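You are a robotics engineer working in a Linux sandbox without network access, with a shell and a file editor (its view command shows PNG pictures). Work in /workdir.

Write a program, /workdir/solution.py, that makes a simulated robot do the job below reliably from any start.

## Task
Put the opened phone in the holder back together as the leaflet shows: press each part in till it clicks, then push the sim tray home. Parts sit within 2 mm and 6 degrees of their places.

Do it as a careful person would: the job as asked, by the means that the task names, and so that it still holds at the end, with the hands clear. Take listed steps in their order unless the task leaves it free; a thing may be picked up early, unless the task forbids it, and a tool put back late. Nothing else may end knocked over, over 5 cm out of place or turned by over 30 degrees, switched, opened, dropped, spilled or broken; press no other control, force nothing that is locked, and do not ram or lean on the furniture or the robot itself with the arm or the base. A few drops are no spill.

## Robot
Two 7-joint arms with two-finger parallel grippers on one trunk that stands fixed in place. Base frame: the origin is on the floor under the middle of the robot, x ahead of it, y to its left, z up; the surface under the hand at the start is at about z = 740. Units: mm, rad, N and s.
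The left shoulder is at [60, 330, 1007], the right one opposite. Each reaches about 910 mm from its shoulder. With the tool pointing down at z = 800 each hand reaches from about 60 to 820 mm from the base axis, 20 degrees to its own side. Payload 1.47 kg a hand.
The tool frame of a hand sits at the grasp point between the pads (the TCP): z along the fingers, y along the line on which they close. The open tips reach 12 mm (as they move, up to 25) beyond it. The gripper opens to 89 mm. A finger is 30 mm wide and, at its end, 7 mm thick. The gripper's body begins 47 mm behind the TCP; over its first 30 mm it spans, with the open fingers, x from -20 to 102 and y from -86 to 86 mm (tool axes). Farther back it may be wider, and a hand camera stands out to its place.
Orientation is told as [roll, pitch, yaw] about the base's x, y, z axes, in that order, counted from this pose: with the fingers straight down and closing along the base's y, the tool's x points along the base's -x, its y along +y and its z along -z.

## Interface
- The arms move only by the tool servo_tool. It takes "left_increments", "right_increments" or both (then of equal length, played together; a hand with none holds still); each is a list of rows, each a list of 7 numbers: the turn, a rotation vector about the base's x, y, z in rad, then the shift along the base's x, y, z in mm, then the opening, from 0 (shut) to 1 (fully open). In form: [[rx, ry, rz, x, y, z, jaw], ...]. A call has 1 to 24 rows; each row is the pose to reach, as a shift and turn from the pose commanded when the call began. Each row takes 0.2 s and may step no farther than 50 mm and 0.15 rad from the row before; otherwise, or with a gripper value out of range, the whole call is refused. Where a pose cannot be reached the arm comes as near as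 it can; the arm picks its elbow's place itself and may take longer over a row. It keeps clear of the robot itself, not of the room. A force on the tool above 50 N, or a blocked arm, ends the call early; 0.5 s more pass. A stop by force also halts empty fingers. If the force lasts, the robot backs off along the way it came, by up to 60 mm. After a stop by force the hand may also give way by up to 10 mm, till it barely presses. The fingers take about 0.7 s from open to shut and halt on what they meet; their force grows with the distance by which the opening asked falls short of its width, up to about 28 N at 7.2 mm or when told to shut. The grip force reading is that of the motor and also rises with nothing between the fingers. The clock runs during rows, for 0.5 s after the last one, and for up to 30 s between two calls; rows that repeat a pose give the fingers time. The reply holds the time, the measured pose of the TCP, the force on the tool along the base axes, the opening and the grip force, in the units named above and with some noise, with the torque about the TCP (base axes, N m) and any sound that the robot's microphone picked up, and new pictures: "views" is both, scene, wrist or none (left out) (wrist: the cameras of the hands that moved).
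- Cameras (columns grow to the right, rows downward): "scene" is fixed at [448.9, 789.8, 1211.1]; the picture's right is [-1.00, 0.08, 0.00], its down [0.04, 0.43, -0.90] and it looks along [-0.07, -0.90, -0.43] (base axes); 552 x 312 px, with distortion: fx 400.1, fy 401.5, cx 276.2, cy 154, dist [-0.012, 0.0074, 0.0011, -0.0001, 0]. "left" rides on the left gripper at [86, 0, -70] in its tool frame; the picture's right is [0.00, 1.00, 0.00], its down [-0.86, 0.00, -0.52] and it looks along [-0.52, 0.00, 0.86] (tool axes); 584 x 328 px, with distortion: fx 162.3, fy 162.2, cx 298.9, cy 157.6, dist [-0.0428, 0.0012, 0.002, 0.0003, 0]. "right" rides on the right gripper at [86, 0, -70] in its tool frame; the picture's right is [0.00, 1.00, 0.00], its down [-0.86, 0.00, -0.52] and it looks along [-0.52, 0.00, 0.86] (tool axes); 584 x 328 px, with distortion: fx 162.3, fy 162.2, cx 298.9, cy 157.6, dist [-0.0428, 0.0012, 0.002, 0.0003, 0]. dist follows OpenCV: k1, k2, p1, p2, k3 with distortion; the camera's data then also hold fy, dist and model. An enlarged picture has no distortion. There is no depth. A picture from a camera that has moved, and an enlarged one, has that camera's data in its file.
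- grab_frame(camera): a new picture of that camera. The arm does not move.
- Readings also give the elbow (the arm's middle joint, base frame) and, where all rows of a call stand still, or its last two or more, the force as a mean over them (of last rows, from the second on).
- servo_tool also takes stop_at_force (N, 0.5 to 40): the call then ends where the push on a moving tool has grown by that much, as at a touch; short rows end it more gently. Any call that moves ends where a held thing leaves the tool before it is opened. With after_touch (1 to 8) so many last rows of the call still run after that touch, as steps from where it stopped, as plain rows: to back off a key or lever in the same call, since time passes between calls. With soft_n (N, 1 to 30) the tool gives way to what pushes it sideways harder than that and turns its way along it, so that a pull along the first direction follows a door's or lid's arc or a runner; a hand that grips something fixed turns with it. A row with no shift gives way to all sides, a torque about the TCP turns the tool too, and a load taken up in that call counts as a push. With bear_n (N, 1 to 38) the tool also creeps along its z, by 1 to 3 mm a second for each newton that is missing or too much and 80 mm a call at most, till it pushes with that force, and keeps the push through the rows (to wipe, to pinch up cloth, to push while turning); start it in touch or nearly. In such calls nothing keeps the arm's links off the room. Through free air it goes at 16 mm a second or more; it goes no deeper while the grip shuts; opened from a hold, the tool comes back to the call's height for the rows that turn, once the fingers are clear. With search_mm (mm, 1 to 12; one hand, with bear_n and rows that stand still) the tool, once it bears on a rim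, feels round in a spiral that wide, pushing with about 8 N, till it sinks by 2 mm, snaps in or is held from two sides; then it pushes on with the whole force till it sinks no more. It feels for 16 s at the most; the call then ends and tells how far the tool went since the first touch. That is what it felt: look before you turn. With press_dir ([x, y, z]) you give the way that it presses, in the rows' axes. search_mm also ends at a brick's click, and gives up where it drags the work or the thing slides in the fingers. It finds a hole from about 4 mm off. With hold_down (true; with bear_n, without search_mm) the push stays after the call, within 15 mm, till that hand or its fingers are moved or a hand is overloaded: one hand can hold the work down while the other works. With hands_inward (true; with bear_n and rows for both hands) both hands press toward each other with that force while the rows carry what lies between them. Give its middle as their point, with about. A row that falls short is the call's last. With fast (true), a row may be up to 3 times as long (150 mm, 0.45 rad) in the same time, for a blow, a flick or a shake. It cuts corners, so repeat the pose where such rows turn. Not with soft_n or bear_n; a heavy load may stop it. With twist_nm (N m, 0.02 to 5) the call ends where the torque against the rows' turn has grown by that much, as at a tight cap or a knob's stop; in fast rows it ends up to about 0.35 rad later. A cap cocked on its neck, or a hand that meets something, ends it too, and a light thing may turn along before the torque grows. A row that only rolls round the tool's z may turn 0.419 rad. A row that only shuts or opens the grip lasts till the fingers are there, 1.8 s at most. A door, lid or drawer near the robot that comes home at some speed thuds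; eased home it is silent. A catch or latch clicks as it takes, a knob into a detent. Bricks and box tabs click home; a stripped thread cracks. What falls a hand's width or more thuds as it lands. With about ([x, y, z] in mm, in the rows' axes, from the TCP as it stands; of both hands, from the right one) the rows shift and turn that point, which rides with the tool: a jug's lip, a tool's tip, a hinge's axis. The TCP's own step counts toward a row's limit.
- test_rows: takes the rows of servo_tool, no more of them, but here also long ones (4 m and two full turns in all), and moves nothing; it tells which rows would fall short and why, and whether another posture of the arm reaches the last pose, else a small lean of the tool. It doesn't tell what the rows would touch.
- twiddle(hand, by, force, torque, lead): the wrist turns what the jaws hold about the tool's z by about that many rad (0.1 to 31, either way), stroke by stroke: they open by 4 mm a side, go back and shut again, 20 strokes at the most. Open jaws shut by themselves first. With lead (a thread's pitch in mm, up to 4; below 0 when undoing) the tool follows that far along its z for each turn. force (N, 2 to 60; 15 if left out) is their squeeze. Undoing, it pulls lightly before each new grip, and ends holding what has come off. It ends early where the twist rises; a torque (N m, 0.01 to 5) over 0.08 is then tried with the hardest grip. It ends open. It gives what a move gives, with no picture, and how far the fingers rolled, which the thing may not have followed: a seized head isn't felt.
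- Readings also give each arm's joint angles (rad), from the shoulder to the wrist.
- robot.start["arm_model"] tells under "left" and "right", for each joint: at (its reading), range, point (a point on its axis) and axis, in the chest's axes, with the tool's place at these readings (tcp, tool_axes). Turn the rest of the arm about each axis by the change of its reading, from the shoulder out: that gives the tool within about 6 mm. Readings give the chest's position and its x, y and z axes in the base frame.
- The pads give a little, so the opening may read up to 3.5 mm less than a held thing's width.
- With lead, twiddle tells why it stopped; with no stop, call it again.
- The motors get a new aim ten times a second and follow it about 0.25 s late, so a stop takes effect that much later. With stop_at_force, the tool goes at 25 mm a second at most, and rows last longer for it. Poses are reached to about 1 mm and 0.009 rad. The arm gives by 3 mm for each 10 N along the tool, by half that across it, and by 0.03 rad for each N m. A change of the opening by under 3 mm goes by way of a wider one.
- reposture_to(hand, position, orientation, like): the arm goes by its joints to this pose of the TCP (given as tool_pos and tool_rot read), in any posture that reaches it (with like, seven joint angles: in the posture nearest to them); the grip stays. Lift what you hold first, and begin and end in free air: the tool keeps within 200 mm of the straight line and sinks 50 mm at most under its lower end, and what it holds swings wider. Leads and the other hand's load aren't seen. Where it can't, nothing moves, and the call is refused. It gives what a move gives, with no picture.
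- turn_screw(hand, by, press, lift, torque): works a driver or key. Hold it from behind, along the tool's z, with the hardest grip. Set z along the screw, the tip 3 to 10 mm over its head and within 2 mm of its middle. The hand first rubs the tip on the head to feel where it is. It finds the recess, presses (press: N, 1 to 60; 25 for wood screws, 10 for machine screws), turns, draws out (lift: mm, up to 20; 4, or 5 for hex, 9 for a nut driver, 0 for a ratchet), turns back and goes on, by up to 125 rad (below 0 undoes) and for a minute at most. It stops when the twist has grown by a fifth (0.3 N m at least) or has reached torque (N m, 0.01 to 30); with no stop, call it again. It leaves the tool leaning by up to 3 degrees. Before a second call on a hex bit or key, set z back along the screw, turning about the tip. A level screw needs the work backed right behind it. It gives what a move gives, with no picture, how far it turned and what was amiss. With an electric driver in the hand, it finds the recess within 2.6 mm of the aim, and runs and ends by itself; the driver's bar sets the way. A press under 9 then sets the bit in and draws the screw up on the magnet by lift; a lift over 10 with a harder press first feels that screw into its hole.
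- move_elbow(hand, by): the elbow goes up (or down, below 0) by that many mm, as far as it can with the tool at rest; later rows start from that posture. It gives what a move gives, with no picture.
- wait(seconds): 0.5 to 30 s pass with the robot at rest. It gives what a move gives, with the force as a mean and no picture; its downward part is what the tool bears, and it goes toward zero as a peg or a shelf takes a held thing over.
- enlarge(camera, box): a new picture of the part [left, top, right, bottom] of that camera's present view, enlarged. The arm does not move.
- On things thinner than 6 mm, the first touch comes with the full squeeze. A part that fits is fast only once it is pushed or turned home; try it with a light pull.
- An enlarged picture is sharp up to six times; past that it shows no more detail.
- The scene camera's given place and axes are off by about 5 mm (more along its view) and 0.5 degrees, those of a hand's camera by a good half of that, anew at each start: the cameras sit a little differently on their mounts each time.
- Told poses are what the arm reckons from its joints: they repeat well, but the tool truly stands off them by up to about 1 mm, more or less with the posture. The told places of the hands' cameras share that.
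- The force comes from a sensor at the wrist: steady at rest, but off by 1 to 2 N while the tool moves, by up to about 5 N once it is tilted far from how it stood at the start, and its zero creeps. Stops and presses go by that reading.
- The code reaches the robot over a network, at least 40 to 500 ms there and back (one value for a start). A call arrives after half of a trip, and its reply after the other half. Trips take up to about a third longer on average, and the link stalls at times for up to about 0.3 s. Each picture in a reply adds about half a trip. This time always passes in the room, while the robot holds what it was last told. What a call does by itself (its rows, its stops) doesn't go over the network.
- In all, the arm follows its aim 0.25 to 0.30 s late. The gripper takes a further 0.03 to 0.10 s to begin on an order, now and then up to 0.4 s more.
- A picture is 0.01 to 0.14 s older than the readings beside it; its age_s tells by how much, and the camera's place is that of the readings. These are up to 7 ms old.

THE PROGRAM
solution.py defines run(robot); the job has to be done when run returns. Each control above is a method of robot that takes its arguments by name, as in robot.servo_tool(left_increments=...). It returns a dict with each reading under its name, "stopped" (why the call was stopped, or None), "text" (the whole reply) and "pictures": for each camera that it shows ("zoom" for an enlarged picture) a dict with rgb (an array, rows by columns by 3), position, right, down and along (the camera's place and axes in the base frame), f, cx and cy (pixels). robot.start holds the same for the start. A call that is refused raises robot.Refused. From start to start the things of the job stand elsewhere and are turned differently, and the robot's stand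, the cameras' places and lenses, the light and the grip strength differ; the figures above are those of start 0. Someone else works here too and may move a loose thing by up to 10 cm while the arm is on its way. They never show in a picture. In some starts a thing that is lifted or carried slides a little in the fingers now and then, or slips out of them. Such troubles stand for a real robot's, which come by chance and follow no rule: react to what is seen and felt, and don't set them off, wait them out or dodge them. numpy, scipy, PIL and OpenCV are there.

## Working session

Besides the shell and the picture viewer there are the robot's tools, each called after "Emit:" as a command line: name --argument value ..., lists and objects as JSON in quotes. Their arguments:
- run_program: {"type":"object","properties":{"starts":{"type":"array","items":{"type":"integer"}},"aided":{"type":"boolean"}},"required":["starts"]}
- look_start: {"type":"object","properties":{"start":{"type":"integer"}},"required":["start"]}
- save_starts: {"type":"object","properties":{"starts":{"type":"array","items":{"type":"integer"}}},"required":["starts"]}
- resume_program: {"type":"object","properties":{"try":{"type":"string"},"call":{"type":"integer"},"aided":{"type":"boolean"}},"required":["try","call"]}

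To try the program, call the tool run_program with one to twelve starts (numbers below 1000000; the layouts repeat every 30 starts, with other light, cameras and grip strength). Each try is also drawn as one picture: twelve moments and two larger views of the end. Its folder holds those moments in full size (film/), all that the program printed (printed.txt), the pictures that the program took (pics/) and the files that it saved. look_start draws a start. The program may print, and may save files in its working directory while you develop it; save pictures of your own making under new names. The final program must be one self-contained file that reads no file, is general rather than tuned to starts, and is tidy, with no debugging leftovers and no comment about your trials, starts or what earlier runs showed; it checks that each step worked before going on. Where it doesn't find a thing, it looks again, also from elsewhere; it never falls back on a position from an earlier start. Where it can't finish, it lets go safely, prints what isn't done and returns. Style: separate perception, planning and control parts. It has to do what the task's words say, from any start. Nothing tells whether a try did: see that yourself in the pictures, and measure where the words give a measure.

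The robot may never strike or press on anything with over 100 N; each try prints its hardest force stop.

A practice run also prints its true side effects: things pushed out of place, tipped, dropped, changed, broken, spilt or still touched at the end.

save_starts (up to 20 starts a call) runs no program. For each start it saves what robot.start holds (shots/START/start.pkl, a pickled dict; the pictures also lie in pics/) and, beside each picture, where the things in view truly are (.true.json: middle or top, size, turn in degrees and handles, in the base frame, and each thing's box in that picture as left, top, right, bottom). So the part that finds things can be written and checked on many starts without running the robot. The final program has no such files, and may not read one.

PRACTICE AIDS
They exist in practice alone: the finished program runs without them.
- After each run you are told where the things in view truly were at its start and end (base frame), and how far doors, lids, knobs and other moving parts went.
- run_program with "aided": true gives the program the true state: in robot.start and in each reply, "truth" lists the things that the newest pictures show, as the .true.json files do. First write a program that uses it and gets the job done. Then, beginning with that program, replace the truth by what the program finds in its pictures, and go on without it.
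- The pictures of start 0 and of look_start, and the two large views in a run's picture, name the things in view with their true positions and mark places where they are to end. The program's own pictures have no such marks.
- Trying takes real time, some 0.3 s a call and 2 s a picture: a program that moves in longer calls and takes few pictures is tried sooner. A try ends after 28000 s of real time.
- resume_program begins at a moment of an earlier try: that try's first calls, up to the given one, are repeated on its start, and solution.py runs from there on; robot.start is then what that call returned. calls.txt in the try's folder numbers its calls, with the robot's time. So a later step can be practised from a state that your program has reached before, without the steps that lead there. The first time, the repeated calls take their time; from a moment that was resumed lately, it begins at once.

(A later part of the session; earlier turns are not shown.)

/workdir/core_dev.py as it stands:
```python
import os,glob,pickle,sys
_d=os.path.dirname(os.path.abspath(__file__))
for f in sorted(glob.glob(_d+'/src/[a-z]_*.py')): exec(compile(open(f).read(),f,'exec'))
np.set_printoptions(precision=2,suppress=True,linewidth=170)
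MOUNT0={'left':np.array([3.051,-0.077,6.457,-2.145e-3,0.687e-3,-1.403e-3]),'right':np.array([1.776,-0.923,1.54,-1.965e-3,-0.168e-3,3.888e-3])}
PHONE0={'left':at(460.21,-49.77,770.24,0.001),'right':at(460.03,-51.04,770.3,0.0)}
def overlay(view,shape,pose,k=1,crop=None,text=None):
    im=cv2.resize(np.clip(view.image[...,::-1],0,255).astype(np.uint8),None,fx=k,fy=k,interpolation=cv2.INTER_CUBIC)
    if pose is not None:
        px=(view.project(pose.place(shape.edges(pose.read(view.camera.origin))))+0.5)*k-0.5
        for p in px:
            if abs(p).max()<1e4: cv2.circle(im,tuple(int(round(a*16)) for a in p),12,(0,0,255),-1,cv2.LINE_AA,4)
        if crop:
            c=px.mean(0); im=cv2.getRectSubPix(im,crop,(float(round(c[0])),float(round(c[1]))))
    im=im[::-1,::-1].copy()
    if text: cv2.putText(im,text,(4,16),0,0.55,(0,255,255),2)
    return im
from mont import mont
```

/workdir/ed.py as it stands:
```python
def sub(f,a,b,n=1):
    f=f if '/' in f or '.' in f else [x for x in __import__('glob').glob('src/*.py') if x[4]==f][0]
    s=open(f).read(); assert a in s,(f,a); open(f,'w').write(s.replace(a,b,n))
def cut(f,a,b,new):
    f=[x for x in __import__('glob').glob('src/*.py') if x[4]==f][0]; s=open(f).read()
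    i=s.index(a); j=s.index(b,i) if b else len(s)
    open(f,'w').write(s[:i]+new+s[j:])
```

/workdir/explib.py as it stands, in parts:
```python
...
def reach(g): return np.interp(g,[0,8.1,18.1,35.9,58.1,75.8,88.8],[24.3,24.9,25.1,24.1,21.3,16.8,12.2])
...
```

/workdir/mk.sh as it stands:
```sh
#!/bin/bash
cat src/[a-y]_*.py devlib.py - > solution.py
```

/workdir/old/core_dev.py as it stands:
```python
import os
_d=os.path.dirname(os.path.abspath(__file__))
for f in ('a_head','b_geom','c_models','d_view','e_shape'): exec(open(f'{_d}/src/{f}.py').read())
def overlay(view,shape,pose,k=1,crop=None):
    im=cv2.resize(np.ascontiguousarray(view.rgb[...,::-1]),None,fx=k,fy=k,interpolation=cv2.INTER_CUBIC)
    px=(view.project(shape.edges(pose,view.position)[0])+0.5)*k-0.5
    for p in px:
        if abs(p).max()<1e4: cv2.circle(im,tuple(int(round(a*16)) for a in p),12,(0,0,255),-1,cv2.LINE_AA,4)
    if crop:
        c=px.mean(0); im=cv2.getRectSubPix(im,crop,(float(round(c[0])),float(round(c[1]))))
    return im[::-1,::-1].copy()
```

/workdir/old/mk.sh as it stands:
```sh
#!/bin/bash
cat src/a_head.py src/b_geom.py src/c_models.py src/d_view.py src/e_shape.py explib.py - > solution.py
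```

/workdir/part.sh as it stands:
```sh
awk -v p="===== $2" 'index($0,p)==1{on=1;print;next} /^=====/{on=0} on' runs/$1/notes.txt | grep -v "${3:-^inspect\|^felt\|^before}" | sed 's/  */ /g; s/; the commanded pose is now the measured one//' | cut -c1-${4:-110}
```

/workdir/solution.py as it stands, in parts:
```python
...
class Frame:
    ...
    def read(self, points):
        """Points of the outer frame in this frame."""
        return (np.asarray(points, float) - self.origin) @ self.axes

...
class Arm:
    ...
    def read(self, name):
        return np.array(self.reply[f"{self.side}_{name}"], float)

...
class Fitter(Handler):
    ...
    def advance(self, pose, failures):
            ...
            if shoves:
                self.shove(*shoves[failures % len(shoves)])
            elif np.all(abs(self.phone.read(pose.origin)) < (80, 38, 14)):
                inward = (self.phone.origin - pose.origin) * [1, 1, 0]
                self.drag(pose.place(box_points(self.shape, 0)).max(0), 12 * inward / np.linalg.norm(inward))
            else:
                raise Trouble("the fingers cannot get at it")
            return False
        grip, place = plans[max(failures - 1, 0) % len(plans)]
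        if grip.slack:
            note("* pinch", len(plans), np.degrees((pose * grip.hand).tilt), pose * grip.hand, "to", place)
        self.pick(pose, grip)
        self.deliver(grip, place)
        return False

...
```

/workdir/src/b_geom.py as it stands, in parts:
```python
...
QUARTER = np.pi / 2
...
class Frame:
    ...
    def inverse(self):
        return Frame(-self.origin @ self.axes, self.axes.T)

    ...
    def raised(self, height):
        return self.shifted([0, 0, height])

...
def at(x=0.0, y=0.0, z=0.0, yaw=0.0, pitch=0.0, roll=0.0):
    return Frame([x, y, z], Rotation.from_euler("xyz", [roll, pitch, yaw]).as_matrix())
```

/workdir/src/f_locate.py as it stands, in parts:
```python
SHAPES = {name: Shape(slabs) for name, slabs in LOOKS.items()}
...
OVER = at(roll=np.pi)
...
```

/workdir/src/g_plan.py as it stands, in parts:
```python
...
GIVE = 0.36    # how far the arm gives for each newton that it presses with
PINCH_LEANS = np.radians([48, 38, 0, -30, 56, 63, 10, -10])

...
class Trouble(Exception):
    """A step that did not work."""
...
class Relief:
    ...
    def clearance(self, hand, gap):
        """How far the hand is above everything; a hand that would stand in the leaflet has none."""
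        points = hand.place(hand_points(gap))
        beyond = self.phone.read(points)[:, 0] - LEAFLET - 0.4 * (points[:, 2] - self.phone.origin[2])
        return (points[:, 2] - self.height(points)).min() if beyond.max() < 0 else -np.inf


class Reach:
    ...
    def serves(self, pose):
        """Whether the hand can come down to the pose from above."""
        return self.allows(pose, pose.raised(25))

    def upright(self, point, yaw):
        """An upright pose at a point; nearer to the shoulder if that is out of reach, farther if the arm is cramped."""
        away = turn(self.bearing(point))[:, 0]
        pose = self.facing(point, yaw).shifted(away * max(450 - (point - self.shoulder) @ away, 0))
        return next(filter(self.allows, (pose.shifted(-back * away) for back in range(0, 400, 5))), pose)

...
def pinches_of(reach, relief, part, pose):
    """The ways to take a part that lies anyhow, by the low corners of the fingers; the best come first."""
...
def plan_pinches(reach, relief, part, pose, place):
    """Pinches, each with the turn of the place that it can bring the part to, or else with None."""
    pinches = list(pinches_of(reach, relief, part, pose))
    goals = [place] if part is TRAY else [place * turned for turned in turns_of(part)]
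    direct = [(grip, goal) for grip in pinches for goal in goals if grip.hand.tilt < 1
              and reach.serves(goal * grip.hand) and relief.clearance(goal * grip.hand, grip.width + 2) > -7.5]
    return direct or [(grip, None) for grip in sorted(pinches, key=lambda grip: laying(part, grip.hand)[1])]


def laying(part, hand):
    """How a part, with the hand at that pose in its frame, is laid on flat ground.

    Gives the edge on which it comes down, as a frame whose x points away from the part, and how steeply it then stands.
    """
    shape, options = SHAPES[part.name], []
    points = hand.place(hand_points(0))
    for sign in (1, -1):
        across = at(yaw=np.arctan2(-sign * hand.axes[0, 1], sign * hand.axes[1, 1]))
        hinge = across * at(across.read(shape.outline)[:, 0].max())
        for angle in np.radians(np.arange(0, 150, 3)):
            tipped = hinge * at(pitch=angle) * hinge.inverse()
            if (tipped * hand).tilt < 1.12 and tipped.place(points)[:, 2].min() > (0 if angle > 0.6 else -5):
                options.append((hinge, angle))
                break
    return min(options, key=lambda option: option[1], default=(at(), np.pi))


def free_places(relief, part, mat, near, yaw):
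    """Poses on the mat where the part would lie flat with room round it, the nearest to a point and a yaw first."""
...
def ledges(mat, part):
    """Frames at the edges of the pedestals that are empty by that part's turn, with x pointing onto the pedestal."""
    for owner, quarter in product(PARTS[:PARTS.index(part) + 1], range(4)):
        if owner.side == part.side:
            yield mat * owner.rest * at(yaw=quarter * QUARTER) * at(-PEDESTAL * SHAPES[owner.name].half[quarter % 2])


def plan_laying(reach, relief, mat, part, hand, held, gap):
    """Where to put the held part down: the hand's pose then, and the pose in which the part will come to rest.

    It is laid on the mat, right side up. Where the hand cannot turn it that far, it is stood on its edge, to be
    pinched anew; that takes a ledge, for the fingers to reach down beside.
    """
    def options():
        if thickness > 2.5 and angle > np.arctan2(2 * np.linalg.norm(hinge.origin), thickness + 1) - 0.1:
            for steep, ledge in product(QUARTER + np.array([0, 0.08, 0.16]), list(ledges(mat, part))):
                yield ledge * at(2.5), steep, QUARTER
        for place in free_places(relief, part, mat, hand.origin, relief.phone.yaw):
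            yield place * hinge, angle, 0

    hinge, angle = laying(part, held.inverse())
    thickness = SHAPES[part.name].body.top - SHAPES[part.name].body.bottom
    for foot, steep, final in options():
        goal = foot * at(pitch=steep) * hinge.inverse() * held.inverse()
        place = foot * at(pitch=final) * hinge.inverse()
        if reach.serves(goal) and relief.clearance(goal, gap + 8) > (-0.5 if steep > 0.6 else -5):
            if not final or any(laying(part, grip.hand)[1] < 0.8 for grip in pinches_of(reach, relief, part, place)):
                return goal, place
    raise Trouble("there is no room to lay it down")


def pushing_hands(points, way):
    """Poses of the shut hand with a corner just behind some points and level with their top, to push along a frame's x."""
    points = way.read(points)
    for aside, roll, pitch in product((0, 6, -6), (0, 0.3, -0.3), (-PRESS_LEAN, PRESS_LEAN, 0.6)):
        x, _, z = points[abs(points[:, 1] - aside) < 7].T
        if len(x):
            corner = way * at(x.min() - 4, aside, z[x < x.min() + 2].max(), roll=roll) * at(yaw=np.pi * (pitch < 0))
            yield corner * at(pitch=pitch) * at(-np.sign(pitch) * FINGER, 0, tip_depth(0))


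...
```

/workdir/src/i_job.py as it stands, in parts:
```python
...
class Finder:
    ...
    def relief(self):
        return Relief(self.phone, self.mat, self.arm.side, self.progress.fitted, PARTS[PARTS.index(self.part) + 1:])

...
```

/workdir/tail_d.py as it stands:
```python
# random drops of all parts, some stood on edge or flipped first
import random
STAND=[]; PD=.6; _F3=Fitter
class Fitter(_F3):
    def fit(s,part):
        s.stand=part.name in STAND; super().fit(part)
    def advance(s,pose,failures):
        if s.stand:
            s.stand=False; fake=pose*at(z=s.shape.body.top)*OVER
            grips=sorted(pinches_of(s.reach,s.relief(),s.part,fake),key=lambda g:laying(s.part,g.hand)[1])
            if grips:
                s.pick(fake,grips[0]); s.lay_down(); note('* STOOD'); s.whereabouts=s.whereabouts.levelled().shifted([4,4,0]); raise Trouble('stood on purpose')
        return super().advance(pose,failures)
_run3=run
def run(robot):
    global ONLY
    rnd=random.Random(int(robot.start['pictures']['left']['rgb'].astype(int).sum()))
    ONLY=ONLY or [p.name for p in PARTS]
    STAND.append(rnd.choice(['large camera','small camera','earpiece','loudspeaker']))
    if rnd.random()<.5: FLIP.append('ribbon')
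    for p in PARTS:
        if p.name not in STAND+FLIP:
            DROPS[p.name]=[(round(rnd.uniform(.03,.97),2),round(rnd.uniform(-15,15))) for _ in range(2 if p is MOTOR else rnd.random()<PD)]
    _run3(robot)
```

```bash
cd /workdir && ./part.sh 052_start450 cover "^inspect\|^felt\|^before\|^confirm\|^suspect\|^blot\|^hunt\|^mat\|both" 140 | head -30; ./part.sh 052_start453 cover "^inspect\|^felt\|^before\|^confirm\|^suspect\|^blot\|^hunt\|^mat\|both" 140 | head -50
```

```text
===== cover 2232/1848s
approach cover [ 0.1 -0.2 0. -0. 0. 0. ] s0.78 c0.83 [0.19 0.28 0.43] #234
overview cover #236
grip 74.80 10.7 0
* DROP 0.67 -10
RETRY dropped on purpose
* found [ -6.57 -131.8 9.17] tilt 11 err [ 1. 0. -0.] true tilt 11 1888s
* shoved [-1.92 14.88 0. ] [-1.17 14.9 -0.11] [ 0.6 -0.4 0.8]
* found [ -5.93 -128.14 4.2 ] tilt 3 err [ 0. -0. -0.] true tilt 3 1913s
* pinch 3 63.05 [ 418.46 -182.16 761.64 -170.11] to None
* pinch short by 1.17 slack 1.70
grip 74.80 13.4 63
RETRY there is no room to lay it down
* found [ -5.2 -128.81 4.36] tilt 3 err [-0. -1. 0.] true tilt 3 1944s
* shoved [14.87 1.96 0. ] [15.1 2.9 0.1] [ 0.1 -0.3 1.4]
* found [ 7.22 -127.01 4.14] tilt 3 err [ 0. -0. -0.] true tilt 3 1967s
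* pinch 3 63.04 [ 431.55 -180.32 761.54 -171.55] to None
* pinch short by 0.82 slack 1.70
grip 74.80 13.3 63
RETRY there is no room to lay it down
 ! None [-22.62 3.79 -80. 0.42 -0.4 -1.4 ] 88.30 [ 2.36 -1. -1.38 2.42 1.54 -1.29 -3.06]
* unwinding [ 2.36 -1. -1.38 2.42 1.54 -1.29 -3.06] [-22.62 3.79 -80. 0.42 -0.4 -1.4 ]
 ! None [ -0.65 -18.88 -31.35 -0. -0. -0.01] 88.30 [ 2.36 -1. -1.37 2.42 1.55 -1.29 -3.06]
* found [ 7.79 -126.82 4.25] tilt 3 err [ 1. -0. -0.] true tilt 3 2001s
* pinch 1 30.13 [ 444.86 -178.61 762.81 7.15] to [460.51 -50.19 773. -0.14]
===== cover 1692/1589s
approach cover [-0.6 -0.2 0.1 -0. 0.1 -0. ] s0.76 c0.83 [0.11 0.42 0.47] #174
overview cover #176
grip 74.70 11.0 0
* DROP 0.77 -9
RETRY dropped on purpose
* found [-20.44 -79.14 9.83] tilt 4 err [ 0. -1. 1.] true tilt 4 1627s
* shoved [74.67 6.99 0. ] [4.74 0.46 0.08] [-0.8 -1. 1.5]
RETRY it is stuck
* found [-18.71 -73.25 10.72] tilt 0 err [1. 1. 1.] true tilt 5 1662s
* shoved [14.84 2.19 0. ] [3.1 0.01 0.49] [-0.5 -0.5 0.9]
RETRY it is stuck
* found [-18.45 -73.39 11.36] tilt 0 err [1. 1. 1.] true tilt 5 1695s
* shoved [-44.52 -6.53 0. ] [-44.9 -6.1 -0.3] [ 0.8 -0.4 0.6]
* found [-57.99 -83.87 9.46] tilt 4 err [ 1. -1. 0.] true tilt 4 1739s
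* shoved [-2.64 14.77 0. ] [-1.6 10.4 -0.2] [ 1.7 -6.6 1.4]
* found [-58.84 -79.7 8.5 ] tilt 8 err [ 2. -2. 0.] true tilt 6 1769s
* shoved [-3.23 14.65 0. ] [-1.7 6.2 1.4] [ 1. -1.7 0.9]
RETRY it is stuck
* found [-60.04 -78.59 8.48] tilt 6 err [ 1. -1. 0.] true tilt 6 1798s
* shoved [-2.77 14.74 0. ] [-0.7 4.4 -0.5] [ 1.1 -1.9 0.6]
RETRY it is stuck
* found [-59. -79.64 8.48] tilt 8 err [ 2. -2. 0.] true tilt 6 1834s
* shoved [14.65 3.2 0. ] [14.32 3.75 0.46] [ 0.9 -0.8 0.7]
* found [-47.43 -78.37 9.24] tilt 7 err [ 1. -2. 0.] true tilt 5 1869s
* shoved [-2.8 14.74 0. ] [-0.9 5.7 1.3] [ 0.9 -2. 0.8]
RETRY it is stuck
* found [-47.83 -74.16 8.52] tilt 2 err [ 0. 2. -1.] true tilt 5 1905s
* pinch 1 63.01 [ 404.29 -135.47 765.02 -171.7 ] to None
* pinch short by 0.26 slack 1.70
grip 75.30 16.3 62
* lay down [ 458.62 -342.19 757.58 -0.05] 0.00 0.00 hand [ 398.32 -341.73 778.55 179.99] 61.68
 ! None [ -1.7 -120.14 -1.68 -0.1 0.01 0.03] 75.30 [-1.85 -0.89 2.56 3.03 0.39 -1.43 0.78]
* unwinding [-1.85 -0.89 2.56 3.03 0.39 -1.43 0.78] [ -1.7 -120.14 -1.68 -0.1 0.01 0.03]
 ! None [ -1.54 -104.54 -1.63 -0.09 0. 0.02] 75.30 [-2.21 -0.52 2.77 3.11 0.36 -1.42 0.39]
 ! None [ -45.52 -102.24 22.52 -0.09 0. 0.02] 75.30 [-2.22 -0.53 2.77 3.11 0.34 -1.44 0.39]
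 ! None [ -45.66 -102.24 22.48 -0.09 0. 0.02] 75.30 [-2.22 -0.53 2.77 3.11 0.34 -1.44 0.39]
 ! None [ -45.61 -102.24 22.56 -0.09 0. 0.02] 75.30 [-2.22 -0.53 2.77 3.11 0.34 -1.44 0.39]
RETRY the arm does not get there
* lay down [ 458.62 -342.19 757.58 -0.05] 0.00 0.00 hand [ 398.32 -341.73 778.55 179.99] 61.68
 ! None [ -35.85 -102.33 17.3 -0.09 0. 0.02] 75.30 [-2.22 -0.53 2.77 3.11 0.34 -1.44 0.39]
* unwinding [-2.22 -0.53 2.77 3.11 0.34 -1.44 0.39] [ -35.85 -102.33 17.3 -0.09 0. 0.02]
 ! None [ 35.26 0.53 -18.88 -0. 0. 0. ] 75.30 [-2.22 -0.53 2.77 3.11 0.34 -1.44 0.39]
 ! None [ -0.63 -102.65 -1.67 -0.09 0. 0.02] 75.30 [-2.22 -0.53 2.77 3.11 0.34 -1.44 0.39]
 ! None [ -45.66 -102.24 22.48 -0.09 0. 0.02] 75.30 [-2.22 -0.53 2.77 3.11 0.34 -1.44 0.39]
 ! None [ -45.61 -102.24 22.56 -0.09 0. 0.02] 75.30 [-2.22 -0.53 2.77 3.11 0.34 -1.44 0.39]
 ! None [ -45.61 -102.24 22.56 -0.09 0. 0.02] 75.30 [-2.22 -0.53 2.77 3.11 0.34 -1.44 0.39]
 ! None [-34.73 -0.31 18.5 -0. 0. 0. ] 75.30 [-2.18 -0.66 2.74 3.08 0.34 -1.49 0.48]
 ! None [-54.39 -35.71 -73.16 0.43 -0.38 -1.46] 88.50 [-0.86 1.02 1.81 2.44 1.56 -1.29 -3.06]
* unwinding [-0.86 1.02 1.81 2.44 1.56 -1.29 -3.06] [-54.39 -35.71 -73.16 0.43 -0.38 -1.46]
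```

```bash
cd /workdir && a=$(./part.sh 052_start450 cover | grep "^hunt" | grep -o '#[0-9]*' | tr -d '#' | head -2); python lz.py 052_start450 2 0.9 $a; cp pics/a.png pics/b.png; a=$(./part.sh 052_start453 cover | grep "^hunt" | grep -o '#[0-9]*' | tr -d '#' | sed -n '1p;2p;5p;9p'); python lz.py 052_start453 2 0.9 $a; python -c "
import cv2,numpy as np
cv2.imwrite('pics/a.png',np.vstack([cv2.imread('pics/b.png'),cv2.imread('pics/a.png')]))"
```

```text
(no output)
```

View /workdir/pics/a.png

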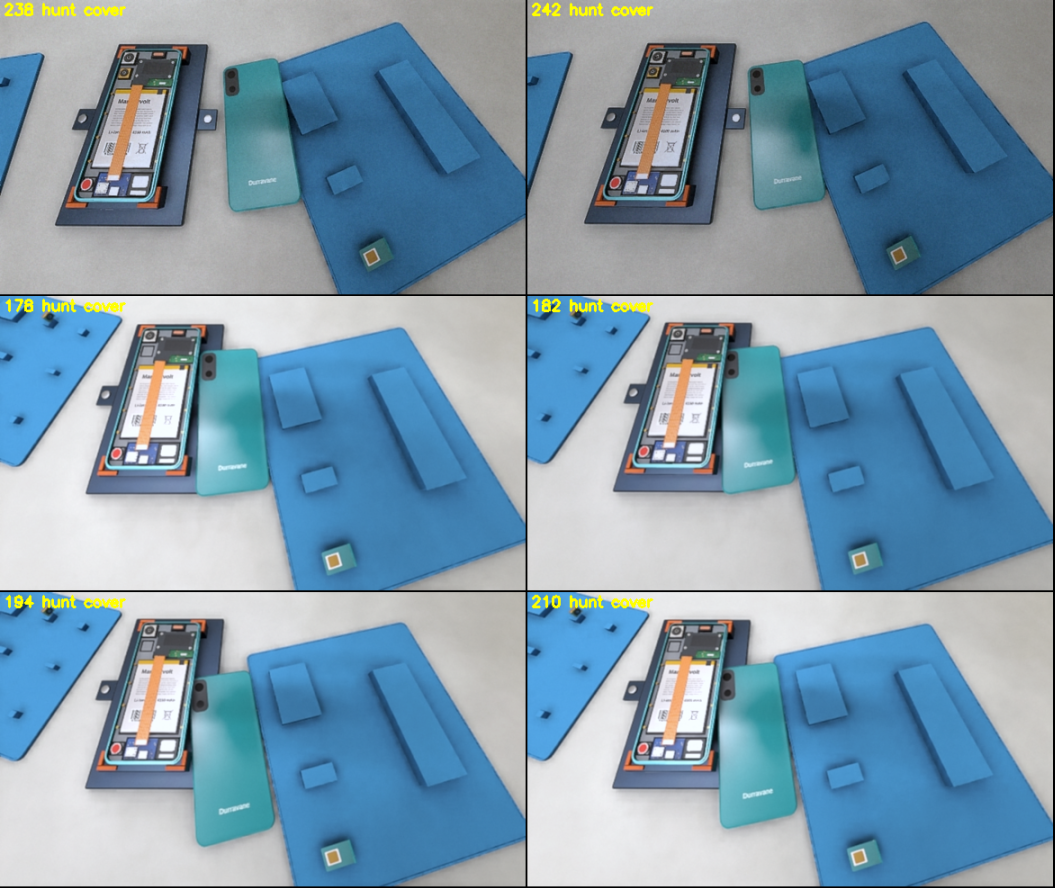

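```bash
cd /workdir && python - <<'E'
from ed import *
sub('g','if grip.hand.tilt < 1\n','if grip.hand.tilt < STEEPEST\n')
sub('g','(tipped * hand).tilt < 1.12 and','(tipped * hand).tilt < STEEPEST and')
sub('g','PINCH_LEANS =','STEEPEST = 1.12  # how far the hand may lean near the ground\nPINCH_LEANS =')
sub('g','''    def upright(self, point, yaw):''','''    def cramps(self, pose):
        """Whether the wrist would come close under the shoulder."""
        return np.hypot(*(pose.place([0, 0, self.tool]) - self.shoulder)[:2]) < 270

    def upright(self, point, yaw):''')
cut('g','def plan_laying(','def pushing_hands(','''def plan_laying(reach, relief, mat, part, hand, held, gap):
    """Where to put the held part down: the hand's pose then, and the pose in which the part will come to rest.

    It is laid on the mat, right side up. Where the hand cannot turn it that far, it is stood on its edge, to be
    pinched anew; that takes a ledge, for the fingers to reach down beside. Failing that, it is laid on its back.
    """
    def options():
        if thickness > 2.5 and angle > np.arctan2(2 * np.linalg.norm(hinge.origin), thickness + 1) - 0.1:
            for steep, ledge in product(QUARTER + np.array([0, 0.08, 0.16]), list(ledges(mat, part))):
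                yield *(ledge * at(2.5, pitch=pitch) * hinge.inverse() for pitch in (steep, QUARTER)), 0.5
        for place in free_places(relief, part, mat, hand.origin, relief.phone.yaw):
            yield place * hinge * at(pitch=angle) * hinge.inverse(), place, 0.5 if angle > 0.6 else 5
        for place in free_places(relief, part, mat, hand.origin, relief.phone.yaw):
            yield *[place.raised(thickness) * OVER] * 2, 5

    hinge, angle = laying(part, held.inverse())
    thickness = SHAPES[part.name].body.top - SHAPES[part.name].body.bottom
    for released, place, overlap in options():
        goal = released * held.inverse()
        if goal.tilt < 1.3 and reach.serves(goal) and not reach.cramps(goal):
            again = (laying(part, grip.hand)[1] < 0.8 for grip in pinches_of(reach, relief, part, place))
            if relief.clearance(goal, gap + 8) > -overlap and (abs(place.tilt - QUARTER) > 0.1 or any(again)):
                return goal, place
    raise Trouble("there is no room to lay it down")


''')
E
python pb.py 0 232 292 109 98 302 2>&1 | tail -5; for r in "052_start470 shield" "052_start464 sim"; do ./part.sh $r "^inspect\|^felt\|^confirm\|^suspect\|^blot\|^hunt\|^mat\|both\|^survey" 130 | head -24; done
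```

```text
109 large camera 16 ['sh', 'lay', 'p'] [59. 48. 15.] 180 0 3.3
98 small camera 10 ['sh', 'lay', 'p'] [50. 50. 15.] 180 0 4.9
302 small camera 24 ['sh', 'sh', 'lay', 'lay', 'p'] [20. 74.  5.] 180 0 3.8
232 vibration motor 19 ['lay', 'lay', 'lay', 'p'] [-83.  50.  14.] 180 0 1.5
292 vibration motor 29 ['lay', 'lay', 'lay', 'p'] [-77.  70.   4.] 180 0 1.6
===== shield 1794/1739s
* found [ 34.46 -195.53 6.43] tilt 179 err [1. 1. 1.] true tilt 180 1777s
* pinch 42 63.00 [ 476.49 -234.4 765.8 154.63] to None
before grip shield [ 0.5 0.1 -0. 0. -0. 0. ] s0.89 c1.00 #197
* pinch short by 2.51 slack 4.20
grip 40.40 2.2 118
 ! stopped in row 3 (right hand): the held thing left the tool [13.35 -1.12 -7.03 0. 0. 0. ] 40.40 [ 0.77 0.33 -0.17 2.6 -1.96 0.9
RETRY it left the fingers
* found [ 33.83 -196.89 5.97] tilt 180 err [1. 0. 0.] true tilt 180 1810s
* pinch 44 63.00 [ 479.33 -238.25 765.49 155.21] to None
before grip shield [-0. 0.8 -0. -0. -0. 0.1] s0.74 c1.00 #203
* pinch short by 3.01 slack 4.20
grip 44.00 9.1 117
* DROP 0.33 5
RETRY dropped on purpose
 ! None [ -4.72 17.65 -72.38 0.19 -0.5 -1.54] 88.80 [-0.39 1.05 1.57 2.04 1.61 -1.56 -3.06]
* unwinding [-0.39 1.05 1.57 2.04 1.61 -1.56 -3.06] [ -4.72 17.65 -72.38 0.19 -0.5 -1.54]
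 ! None [ -5.52 -14.11 -28.88 0. -0. -0.01] 88.80 [-0.39 1.12 1.62 2.04 1.57 -1.65 -3.06]
* found [ 17.09 -129.22 5.58] tilt 170 err [2. 1. 1.] true tilt 170 1848s
* pinch 14 39.21 [ 470.63 -169.81 768.19 159.42] to None
before grip shield [ 0.1 0.7 -0. -0. 0. -0. ] s0.80 c1.00 #209
* pinch short by 4.99 slack 4.20
grip 40.40 0.1 143
RETRY it did not stay in the fingers
===== sim tray 1890/1688s
* found [ -86.96 -207.51 0.91] tilt 180 err [ 1. 1. -0.] true tilt 180 1785s
* pinch 47 63.00 [ 404.13 -162.11 762.03 -166.6 ] to None
before grip sim tray [-1. -0.4 -0. 0. -0. 0.2] s0.80 c0.21 #235
* pinch short by 2.37 slack 3.15
 ! stopped in row 14 (right hand): the held thing left the tool [-1.6 -0.63 -0.05 0. 0. -0. ] 24.00 [ 0.03 0.24 0.55 2.9 -2.75 1.1
RETRY it left the fingers
* found [ -87.16 -203.59 0.51] tilt 180 err [ 0. 0. -1.] true tilt 180 1864s
* pinch 45 63.00 [ 403.95 -158.3 761.63 -166.22] to None
before grip sim tray [-1.1 -0.3 -0. 0. -0. -0. ] s0.75 c0.71 #247
* pinch short by 2.87 slack 3.15
 ! stopped in row 13 (right hand): the held thing left the tool [-1.18 0.27 0.33 0. 0.01 -0. ] 24.40 [ 0.33 0.21 0.29 2.89 -2.73 1
RETRY it left the fingers
* found [ -87.08 -199.77 0.56] tilt 180 err [ 0. 0. -1.] true tilt 180 1946s
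* pinch 43 63.00 [ 440.65 -145.59 761.69 13.49] to None
before grip sim tray [ 1. 0.1 -0. 0. 0. -0. ] s0.83 c0.74 #259
* pinch short by 3.31 slack 3.15
 ! stopped in row 14 (right hand): the held thing left the tool [-0.76 -0.07 0.72 -0. 0. 0. ] 23.60 [ 0.28 1.11 0.16 1.13 0.04 2. 
RETRY it left the fingers
```

```bash
cd /workdir && python - <<'E'
from ed import *
sub('j','plans[max(failures - 1, 0) % len(plans)]','plans[3 * max(failures - 1, 0) % len(plans)]')
E
sed -i 's/if rnd.random()<.5: FLIP.append/if rnd.random()<.15: FLIP.append/; s/for _ in range(2 if p is MOTOR else rnd.random()<PD)/for _ in range(1 if p in (MOTOR,RIBBON,COVER) else rnd.random()<PD)/; s/    STAND.append(rnd.choice/    if rnd.random()<.4: STAND.append(rnd.choice/' tail_d.py; (cat tail_t.py tail_d.py; echo "LIMIT=2000") | ./mk.sh; python -c "import ast;ast.parse(open('solution.py').read())"; cp -r src old/src_055
```

```text
(no output)
```

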